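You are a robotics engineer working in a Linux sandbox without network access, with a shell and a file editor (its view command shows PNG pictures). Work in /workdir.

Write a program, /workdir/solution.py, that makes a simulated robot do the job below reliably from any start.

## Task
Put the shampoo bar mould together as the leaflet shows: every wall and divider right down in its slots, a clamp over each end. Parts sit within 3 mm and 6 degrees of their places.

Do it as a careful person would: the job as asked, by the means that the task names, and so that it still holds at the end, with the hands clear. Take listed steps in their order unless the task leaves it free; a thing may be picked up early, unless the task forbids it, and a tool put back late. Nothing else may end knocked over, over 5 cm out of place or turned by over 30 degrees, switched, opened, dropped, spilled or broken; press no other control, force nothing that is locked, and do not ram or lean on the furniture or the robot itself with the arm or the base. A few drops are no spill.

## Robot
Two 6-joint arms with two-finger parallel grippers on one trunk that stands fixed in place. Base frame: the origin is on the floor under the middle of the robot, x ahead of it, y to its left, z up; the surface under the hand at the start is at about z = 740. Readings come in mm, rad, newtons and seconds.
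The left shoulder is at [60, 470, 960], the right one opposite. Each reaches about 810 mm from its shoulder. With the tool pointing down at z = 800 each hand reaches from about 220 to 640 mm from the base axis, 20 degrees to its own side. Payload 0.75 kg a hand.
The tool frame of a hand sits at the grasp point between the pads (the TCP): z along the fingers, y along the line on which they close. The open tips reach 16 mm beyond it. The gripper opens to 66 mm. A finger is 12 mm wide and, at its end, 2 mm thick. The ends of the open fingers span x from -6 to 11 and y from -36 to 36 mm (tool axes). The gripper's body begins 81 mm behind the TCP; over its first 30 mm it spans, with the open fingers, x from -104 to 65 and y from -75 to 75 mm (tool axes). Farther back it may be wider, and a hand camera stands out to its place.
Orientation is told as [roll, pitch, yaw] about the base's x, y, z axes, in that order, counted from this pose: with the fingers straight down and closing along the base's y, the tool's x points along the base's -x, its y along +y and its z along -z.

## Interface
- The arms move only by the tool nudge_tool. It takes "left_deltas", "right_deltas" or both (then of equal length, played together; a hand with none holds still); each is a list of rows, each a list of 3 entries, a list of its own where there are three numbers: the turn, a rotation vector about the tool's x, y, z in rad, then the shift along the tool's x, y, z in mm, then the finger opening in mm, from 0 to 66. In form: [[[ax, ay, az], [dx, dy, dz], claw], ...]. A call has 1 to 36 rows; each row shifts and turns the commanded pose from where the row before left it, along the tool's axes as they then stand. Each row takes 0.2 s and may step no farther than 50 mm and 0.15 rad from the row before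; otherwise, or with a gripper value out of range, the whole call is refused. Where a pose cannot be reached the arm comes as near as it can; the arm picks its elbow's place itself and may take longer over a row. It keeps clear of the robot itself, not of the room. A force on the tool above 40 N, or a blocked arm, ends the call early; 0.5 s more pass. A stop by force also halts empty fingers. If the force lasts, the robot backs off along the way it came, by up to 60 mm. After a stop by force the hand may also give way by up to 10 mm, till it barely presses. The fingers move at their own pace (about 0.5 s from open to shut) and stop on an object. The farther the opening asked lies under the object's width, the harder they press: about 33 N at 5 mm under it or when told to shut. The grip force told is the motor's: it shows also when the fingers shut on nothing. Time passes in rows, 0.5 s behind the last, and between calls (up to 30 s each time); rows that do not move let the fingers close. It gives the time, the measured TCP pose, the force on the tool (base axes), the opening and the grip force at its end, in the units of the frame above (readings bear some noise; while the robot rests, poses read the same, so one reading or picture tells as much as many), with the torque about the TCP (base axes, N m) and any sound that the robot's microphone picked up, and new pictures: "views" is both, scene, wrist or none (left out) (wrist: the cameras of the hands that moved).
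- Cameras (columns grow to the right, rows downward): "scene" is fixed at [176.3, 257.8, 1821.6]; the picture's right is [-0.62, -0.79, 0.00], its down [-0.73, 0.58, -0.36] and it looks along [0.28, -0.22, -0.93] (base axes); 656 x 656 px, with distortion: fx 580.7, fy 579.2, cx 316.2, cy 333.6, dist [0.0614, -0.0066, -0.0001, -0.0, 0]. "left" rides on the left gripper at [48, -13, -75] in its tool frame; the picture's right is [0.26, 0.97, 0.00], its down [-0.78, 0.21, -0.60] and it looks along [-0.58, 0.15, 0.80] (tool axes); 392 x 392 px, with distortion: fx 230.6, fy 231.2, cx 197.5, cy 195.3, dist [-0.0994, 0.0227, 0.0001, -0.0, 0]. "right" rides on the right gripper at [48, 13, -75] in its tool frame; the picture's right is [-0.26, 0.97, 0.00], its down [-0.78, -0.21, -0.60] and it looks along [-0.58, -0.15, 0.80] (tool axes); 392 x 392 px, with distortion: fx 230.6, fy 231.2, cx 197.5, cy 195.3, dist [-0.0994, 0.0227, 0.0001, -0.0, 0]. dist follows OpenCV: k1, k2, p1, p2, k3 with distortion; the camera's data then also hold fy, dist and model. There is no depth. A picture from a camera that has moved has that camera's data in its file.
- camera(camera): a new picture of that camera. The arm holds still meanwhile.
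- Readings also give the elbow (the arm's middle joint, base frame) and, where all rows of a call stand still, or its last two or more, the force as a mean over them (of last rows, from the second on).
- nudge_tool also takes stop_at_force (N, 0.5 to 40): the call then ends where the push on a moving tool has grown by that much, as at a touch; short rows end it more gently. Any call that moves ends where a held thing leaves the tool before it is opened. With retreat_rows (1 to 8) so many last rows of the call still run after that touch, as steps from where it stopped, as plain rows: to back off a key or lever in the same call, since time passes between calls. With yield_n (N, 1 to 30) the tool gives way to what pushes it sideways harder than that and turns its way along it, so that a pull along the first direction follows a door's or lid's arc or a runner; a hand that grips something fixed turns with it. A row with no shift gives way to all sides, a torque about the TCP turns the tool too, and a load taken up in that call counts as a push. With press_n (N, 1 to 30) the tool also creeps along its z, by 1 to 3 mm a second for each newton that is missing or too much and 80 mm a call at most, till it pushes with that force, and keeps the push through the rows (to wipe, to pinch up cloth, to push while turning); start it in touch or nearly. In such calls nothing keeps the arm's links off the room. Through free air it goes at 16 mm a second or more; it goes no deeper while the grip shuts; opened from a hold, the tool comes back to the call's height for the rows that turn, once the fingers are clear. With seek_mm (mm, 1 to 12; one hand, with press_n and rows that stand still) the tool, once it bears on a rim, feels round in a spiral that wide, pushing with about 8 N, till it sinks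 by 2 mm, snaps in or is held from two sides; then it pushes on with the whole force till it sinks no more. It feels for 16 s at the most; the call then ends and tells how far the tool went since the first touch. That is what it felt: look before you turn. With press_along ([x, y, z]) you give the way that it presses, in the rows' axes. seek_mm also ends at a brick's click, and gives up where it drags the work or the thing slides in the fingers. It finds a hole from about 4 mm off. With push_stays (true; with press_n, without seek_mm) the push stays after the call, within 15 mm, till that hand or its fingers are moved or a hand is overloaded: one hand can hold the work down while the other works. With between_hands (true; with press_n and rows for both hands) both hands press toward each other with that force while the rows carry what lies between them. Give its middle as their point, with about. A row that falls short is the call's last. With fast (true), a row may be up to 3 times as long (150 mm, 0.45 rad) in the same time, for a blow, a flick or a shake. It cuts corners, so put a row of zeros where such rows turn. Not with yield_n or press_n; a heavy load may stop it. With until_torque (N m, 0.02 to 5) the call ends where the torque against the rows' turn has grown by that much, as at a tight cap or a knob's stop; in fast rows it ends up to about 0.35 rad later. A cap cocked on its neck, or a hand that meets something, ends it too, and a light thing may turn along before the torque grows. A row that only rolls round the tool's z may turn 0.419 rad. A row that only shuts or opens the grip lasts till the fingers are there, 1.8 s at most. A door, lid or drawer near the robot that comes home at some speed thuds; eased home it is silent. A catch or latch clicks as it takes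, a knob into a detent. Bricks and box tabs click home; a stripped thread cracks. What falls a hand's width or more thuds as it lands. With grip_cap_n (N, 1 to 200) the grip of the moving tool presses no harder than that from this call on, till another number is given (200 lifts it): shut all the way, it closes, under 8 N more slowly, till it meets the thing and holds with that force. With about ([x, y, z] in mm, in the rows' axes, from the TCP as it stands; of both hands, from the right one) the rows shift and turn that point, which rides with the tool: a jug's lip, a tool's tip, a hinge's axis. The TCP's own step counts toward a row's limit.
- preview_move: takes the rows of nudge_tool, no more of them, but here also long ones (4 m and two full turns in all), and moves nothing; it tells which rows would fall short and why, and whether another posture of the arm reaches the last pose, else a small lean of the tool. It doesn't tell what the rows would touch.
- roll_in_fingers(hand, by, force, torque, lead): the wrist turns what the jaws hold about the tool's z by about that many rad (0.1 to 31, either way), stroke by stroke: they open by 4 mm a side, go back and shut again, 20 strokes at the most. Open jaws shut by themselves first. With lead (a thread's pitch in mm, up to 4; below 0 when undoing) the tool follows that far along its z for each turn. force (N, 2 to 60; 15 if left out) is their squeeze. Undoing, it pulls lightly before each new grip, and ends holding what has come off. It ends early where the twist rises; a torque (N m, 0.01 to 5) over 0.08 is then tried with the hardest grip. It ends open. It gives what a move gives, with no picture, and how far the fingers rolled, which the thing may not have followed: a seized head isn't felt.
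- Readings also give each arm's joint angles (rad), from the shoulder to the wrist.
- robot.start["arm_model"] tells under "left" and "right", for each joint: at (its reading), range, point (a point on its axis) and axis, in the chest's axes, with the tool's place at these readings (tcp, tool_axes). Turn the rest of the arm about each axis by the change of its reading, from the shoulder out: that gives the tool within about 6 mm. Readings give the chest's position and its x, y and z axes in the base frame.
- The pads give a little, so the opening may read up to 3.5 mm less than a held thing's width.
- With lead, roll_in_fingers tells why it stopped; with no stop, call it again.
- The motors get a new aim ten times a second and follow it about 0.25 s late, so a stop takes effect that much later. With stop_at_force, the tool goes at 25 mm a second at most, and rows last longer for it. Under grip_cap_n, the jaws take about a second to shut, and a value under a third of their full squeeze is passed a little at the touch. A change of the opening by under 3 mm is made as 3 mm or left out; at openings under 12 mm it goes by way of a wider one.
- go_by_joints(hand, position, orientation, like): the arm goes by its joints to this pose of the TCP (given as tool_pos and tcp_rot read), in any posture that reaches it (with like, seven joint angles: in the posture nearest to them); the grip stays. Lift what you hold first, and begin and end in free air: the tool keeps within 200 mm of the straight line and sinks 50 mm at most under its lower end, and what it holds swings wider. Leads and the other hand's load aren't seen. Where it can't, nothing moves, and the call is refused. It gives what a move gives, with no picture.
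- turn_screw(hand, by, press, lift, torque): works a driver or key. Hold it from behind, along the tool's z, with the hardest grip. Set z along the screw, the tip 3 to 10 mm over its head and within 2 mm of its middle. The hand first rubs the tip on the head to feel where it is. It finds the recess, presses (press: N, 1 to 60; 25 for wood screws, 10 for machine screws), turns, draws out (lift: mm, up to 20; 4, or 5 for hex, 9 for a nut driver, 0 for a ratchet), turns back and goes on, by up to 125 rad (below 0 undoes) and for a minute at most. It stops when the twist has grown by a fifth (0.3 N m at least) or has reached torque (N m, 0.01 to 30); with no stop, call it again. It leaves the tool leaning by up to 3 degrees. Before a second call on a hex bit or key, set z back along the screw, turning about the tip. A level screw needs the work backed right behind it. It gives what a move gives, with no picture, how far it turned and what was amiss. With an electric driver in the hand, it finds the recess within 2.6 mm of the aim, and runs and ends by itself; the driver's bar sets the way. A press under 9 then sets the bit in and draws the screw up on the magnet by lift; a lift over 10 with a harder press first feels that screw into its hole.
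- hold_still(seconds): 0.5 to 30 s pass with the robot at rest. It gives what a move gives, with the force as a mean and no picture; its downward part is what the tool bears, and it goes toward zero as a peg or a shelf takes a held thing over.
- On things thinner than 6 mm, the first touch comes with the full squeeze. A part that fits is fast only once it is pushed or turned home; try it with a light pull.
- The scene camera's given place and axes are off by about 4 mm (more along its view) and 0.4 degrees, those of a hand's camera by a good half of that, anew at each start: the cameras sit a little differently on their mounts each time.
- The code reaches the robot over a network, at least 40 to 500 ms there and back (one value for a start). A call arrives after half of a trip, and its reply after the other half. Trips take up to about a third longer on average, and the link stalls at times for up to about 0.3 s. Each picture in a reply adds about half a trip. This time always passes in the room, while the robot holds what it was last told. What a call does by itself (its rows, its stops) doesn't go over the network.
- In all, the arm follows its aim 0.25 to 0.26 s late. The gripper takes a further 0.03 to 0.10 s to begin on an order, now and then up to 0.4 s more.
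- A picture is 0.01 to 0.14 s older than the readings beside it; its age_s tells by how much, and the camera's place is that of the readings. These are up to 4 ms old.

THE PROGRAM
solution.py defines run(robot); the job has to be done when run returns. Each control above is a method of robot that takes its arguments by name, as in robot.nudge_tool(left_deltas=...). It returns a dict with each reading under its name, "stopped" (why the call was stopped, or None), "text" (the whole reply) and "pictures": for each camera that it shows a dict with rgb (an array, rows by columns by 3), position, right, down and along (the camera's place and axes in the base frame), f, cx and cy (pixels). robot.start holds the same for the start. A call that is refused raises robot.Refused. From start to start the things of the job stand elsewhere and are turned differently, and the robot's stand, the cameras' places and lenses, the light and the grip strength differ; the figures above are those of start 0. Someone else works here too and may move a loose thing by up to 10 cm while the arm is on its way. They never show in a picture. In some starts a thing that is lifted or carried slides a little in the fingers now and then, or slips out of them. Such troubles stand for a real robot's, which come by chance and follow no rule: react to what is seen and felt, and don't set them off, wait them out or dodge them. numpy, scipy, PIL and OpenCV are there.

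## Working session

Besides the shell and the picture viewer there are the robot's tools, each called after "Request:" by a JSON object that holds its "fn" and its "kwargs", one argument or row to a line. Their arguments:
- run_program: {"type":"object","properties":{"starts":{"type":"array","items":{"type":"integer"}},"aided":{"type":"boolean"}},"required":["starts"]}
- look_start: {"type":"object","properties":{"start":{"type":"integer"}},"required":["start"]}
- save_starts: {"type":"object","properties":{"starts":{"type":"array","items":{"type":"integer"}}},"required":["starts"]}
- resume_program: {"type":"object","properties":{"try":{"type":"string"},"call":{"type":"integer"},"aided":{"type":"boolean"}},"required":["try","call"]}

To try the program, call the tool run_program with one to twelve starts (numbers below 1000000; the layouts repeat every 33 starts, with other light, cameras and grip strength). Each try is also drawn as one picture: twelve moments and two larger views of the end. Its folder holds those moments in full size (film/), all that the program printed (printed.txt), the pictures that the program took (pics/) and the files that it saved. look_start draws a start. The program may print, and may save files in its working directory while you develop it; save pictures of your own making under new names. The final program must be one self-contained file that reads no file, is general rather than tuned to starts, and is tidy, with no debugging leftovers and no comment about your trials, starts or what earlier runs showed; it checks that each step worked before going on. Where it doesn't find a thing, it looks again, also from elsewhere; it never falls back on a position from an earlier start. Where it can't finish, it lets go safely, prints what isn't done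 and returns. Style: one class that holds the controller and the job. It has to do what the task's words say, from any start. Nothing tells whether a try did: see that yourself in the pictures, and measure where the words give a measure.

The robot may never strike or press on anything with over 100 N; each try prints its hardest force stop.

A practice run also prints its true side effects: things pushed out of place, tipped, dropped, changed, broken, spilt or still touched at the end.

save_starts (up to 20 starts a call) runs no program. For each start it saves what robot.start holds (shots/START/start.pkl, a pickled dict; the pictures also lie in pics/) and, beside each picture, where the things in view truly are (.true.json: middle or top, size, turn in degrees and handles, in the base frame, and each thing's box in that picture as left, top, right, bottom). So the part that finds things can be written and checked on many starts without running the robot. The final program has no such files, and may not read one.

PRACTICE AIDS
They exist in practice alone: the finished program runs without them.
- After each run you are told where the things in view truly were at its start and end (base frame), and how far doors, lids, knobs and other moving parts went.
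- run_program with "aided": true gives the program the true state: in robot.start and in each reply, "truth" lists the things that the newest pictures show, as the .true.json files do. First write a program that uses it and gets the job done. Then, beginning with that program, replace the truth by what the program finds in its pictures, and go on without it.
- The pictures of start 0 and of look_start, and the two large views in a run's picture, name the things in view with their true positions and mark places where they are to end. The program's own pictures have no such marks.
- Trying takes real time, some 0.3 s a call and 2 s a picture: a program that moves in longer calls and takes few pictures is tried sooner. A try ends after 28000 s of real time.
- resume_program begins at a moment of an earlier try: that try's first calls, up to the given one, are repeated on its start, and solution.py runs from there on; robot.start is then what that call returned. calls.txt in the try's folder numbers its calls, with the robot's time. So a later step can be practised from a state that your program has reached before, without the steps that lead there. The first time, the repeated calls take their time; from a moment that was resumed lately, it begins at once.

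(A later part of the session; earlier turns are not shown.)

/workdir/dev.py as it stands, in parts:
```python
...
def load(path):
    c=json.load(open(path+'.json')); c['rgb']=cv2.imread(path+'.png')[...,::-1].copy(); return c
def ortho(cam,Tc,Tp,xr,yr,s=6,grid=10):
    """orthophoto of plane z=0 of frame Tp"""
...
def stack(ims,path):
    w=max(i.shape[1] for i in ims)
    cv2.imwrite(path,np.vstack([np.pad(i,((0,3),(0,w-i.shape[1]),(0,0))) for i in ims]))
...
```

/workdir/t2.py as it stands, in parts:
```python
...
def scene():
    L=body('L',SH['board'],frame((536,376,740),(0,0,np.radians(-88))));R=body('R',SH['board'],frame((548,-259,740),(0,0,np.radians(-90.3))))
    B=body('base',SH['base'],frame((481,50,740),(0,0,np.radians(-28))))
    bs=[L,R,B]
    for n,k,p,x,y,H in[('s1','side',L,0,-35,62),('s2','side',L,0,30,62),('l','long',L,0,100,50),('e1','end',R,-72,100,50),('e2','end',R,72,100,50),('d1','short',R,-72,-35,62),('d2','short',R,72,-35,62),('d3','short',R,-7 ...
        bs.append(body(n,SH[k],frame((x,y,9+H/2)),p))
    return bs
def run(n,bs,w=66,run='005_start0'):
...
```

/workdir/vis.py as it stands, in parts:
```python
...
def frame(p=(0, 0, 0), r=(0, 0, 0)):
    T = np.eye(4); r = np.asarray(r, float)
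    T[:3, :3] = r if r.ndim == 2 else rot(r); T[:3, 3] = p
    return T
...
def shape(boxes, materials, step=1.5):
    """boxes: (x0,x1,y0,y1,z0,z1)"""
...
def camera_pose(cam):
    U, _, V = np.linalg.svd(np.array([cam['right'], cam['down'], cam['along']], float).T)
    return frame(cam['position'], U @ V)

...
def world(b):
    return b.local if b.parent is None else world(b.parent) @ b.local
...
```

View /workdir/v/a.png

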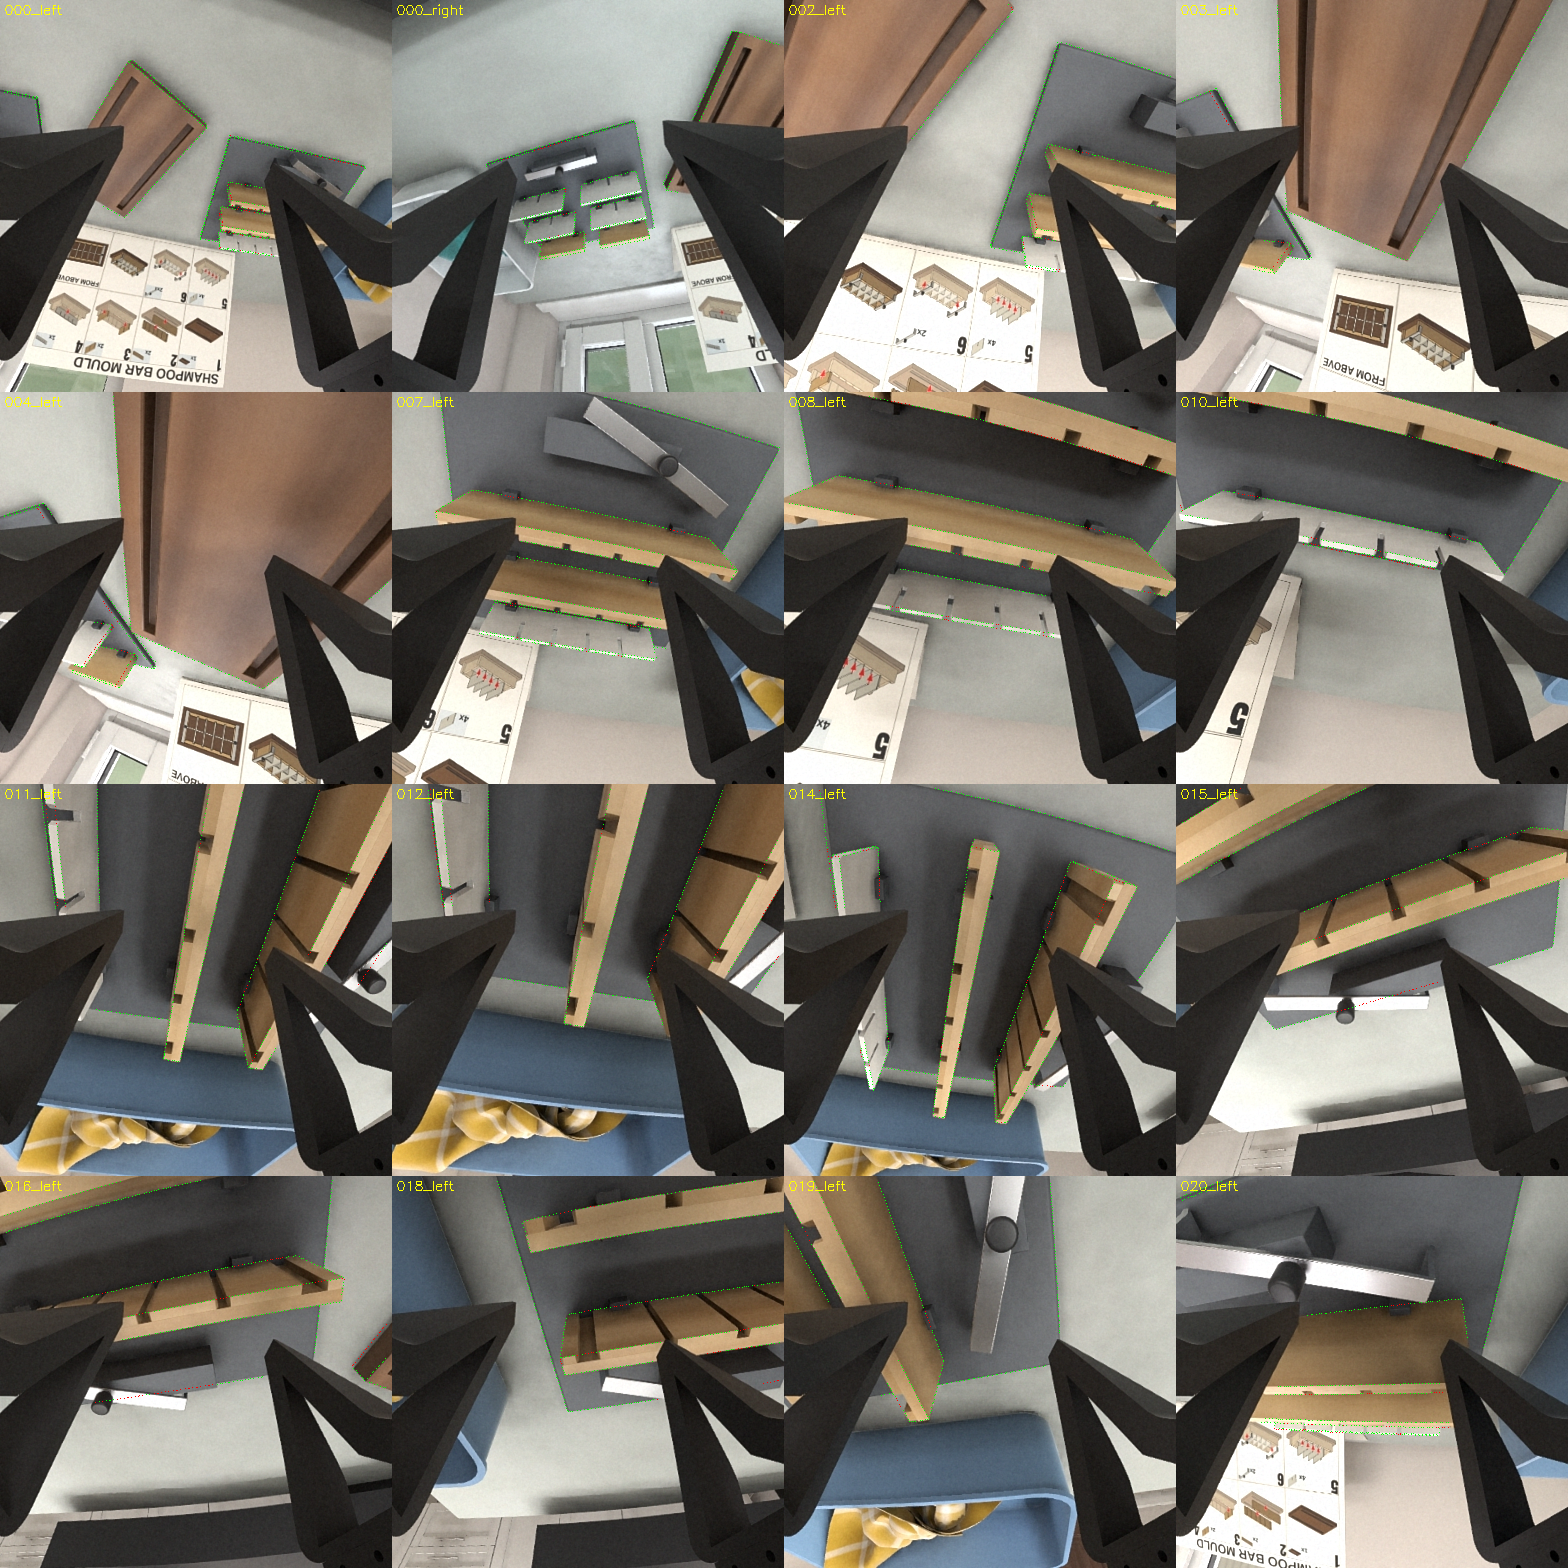

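```bash
cd /workdir; cat > t3.py <<'E'
from t2 import *
def get(n,w=66,r='005_start0'):
    bs=scene();v=run(n,bs,w,r);return v,{b.name:world(b) for b in bs}
top=lambda T,h:T@frame((0,0,h))
face=lambda T,y:T@frame((0,y,0),(np.pi/2,0,0))
ims=[]
v,W=get('016_left');ims+=[ortho(v.cam,world(v.body),top(W['s1'],31),(-10,125),(-10,12),9,5),ortho(v.cam,world(v.body),face(W['s1'],6),(-10,125),(-35,35),9,5)[::2]]
v,W=get('018_left');ims+=[ortho(v.cam,world(v.body),top(W['s1'],31),(-125,10),(-10,12),9,5)]
v,W=get('010_left');ims+=[ortho(v.cam,world(v.body),face(W['l'],-2),(-20,115),(-28,30),9,5)]
stack(ims,'v/a.png')
ims=[]
v,W=get('030_right');ims+=[ortho(v.cam,world(v.body),top(W['e2'],25),(-60,60),(-12,12),9,5)]
v,W=get('029_right');ims+=[ortho(v.cam,world(v.body),face(W['e2'],-5),(-60,60),(-28,28),9,5)[::2]]
v,W=get('028_right',r='004_start0');ims+=[ortho(v.cam,world(v.body),face(W['d1'],-2),(-60,60),(-35,35),9,5)]
v,W=get('002_left');ims+=[ortho(v.cam,world(v.body),top(W['base'],24),(-140,-20),(35,85),9,5)]
stack(ims,'v/b.png')
E
python3 t3.py
```

```text
016_left dp [-0.36 -2.48  1.22] dr [-0.56 -0.92 -1.39] 413 493 0.24
018_left dp [0.97 1.56 0.65] dr [-0.51 -0.91 -0.97] 429 475 0.07
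010_left dp [-1.21 -0.98  0.2 ] dr [-0.54 -1.58 -1.47] 388 462 0.07
030_right dp [ 0.48 -2.36 -2.51] dr [-0.83 -1.96 -1.36] 508 519 0.07
029_right dp [ 1.92  1.03 -0.82] dr [ 0.44 -2.27 -1.41] 374 405 0.06
028_right dp [ 1.62  2.69 -3.14] dr [ 0.06 -2.23 -1.94] 638 706 0.09
002_left dp [-3.84  1.76  1.39] dr [-1.97 -0.53 -1.12] 411 434 0.06
```

View /workdir/v/a.png

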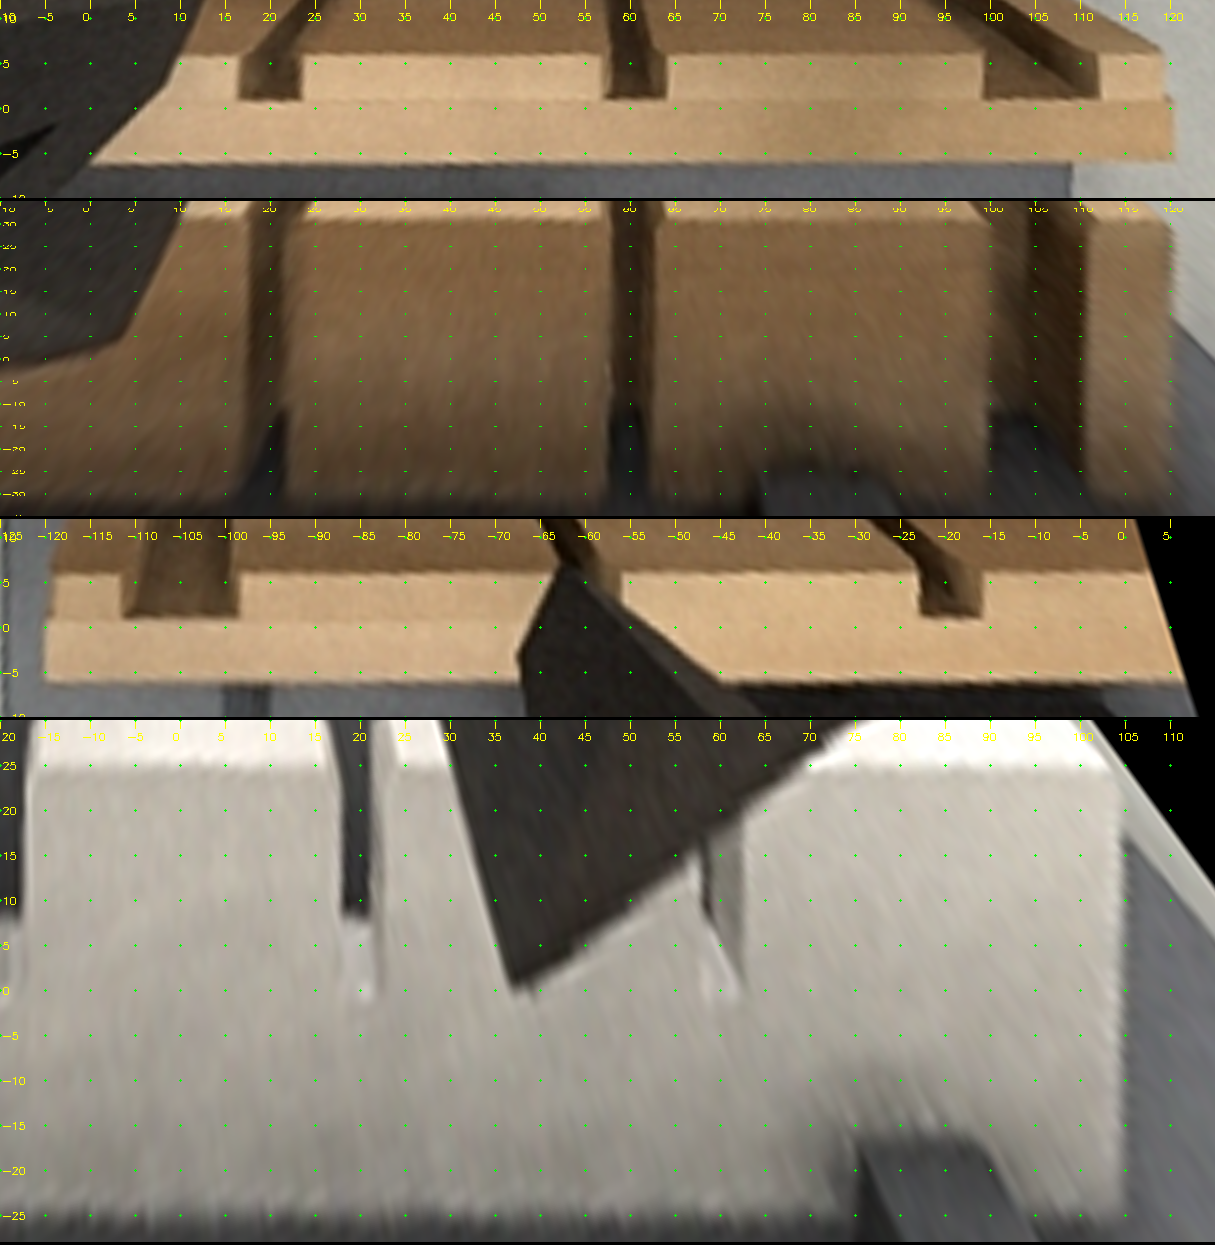

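View /workdir/v/b.png

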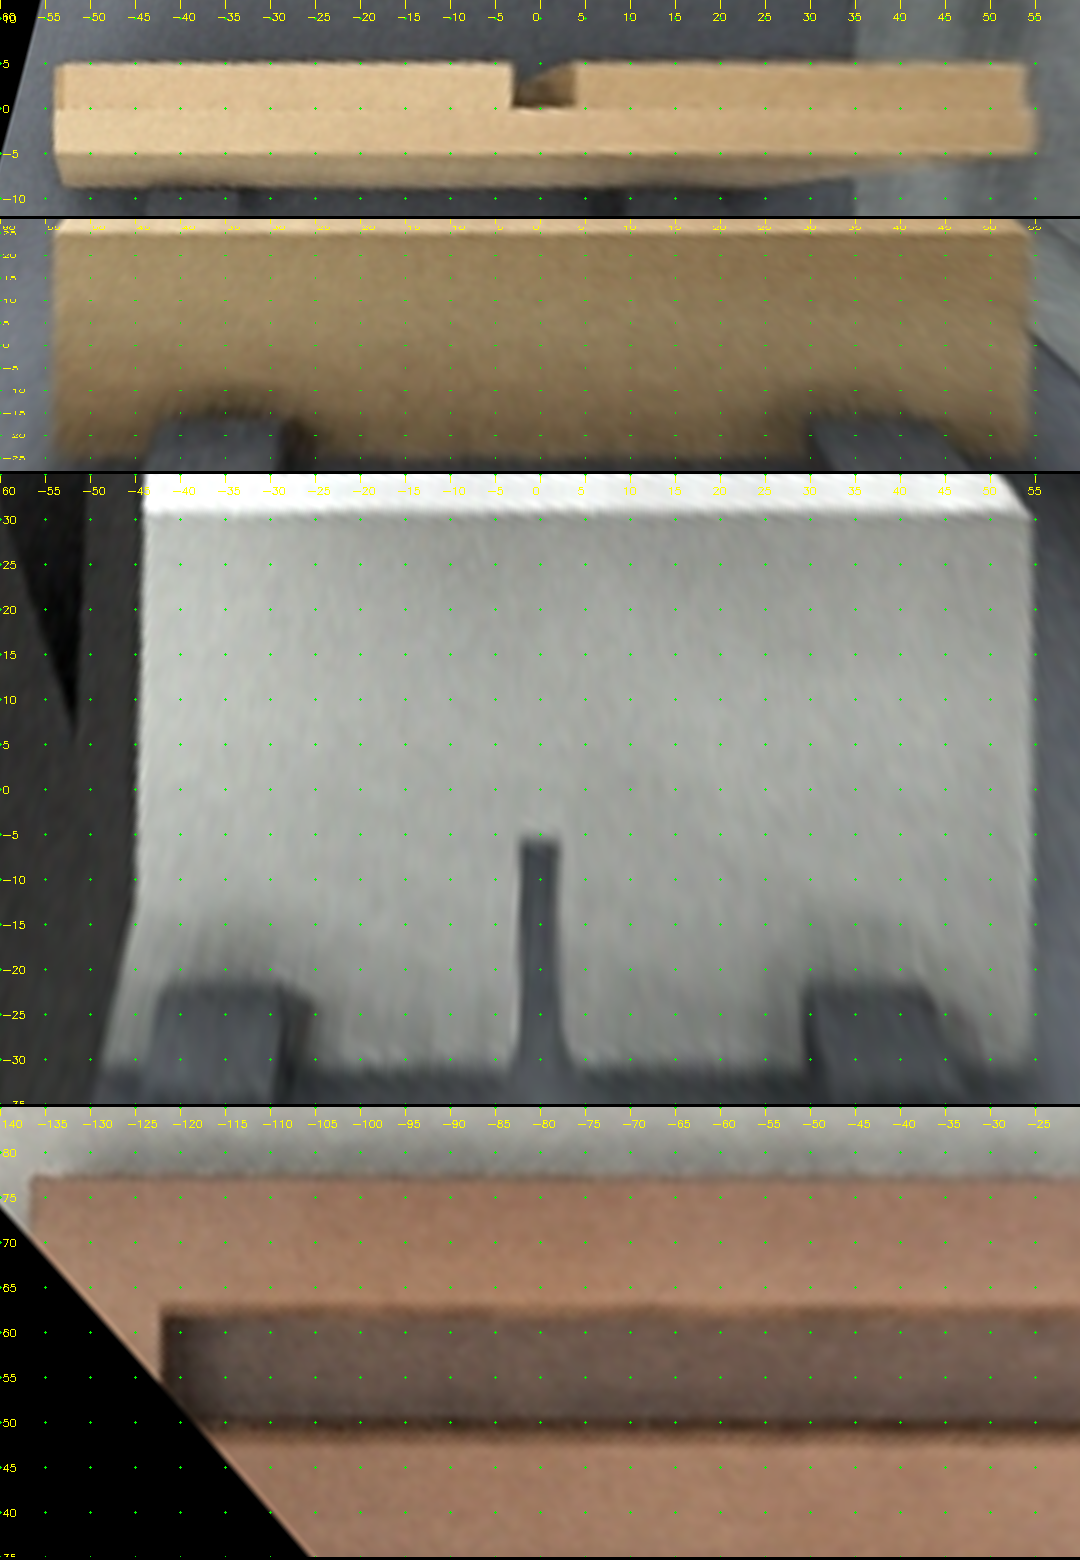

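```bash
cd /workdir
cat > t3.py <<'E'
from t2 import *
def get(n,w=66,r='005_start0'):
    bs=scene();v=run(n,bs,w,r);return v,{b.name:world(b) for b in bs}
top=lambda T,h:T@frame((0,0,h))
face=lambda T,y:T@frame((0,y,0),(np.pi/2,0,0))
ims=[]
v,W=get('030_right');a=ortho(v.cam,world(v.body),top(W['e2'],-17),(15,55),(-16,16),9,5)
v,W=get('027_right');b=ortho(v.cam,world(v.body),top(W['d4'],-23),(15,55),(-16,16),9,5)
v,W=get('014_left');c=ortho(v.cam,world(v.body),top(W['s2'],-23),(65,105),(-16,16),9,5)
ims+=[np.hstack([a,b,c])]
v,W=get('026_right');ims+=[ortho(v.cam,world(v.body),W['R']@frame((0,-100,41)),(-75,75),(-16,16),7,5)]
v,W=get('028_right',r='004_start0');ims+=[ortho(v.cam,world(v.body),face(W['R']@frame((0,-100,0)),-7),(-75,20),(5,65),7,5)]
v,W=get('022_left');ims+=[cv2.resize(v.cam['rgb'][100:220,10:290,::-1][::-1,::-1],None,fx=4,fy=4,interpolation=cv2.INTER_CUBIC)]
stack(ims,'v/a.png')
ims=[]
for s in (0,10,5):
    cam=load(f'shots/{s}/pics/000_scene');ims.append(ortho(cam,camera_pose(cam),frame((0,0,740),(0,0,-np.pi/2)),(-620,620),(150,780),.7,50))
im=load('runs/005_start0/pics/004_left')['rgb'][305:385,170:255,::-1]
ims[0]=np.hstack([ims[0],cv2.resize(im,(470,ims[0].shape[0]),interpolation=cv2.INTER_CUBIC)])
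stack(ims[:2],'v/b.png')
E
python3 t3.py >/dev/null
```

```text
(no output)
```

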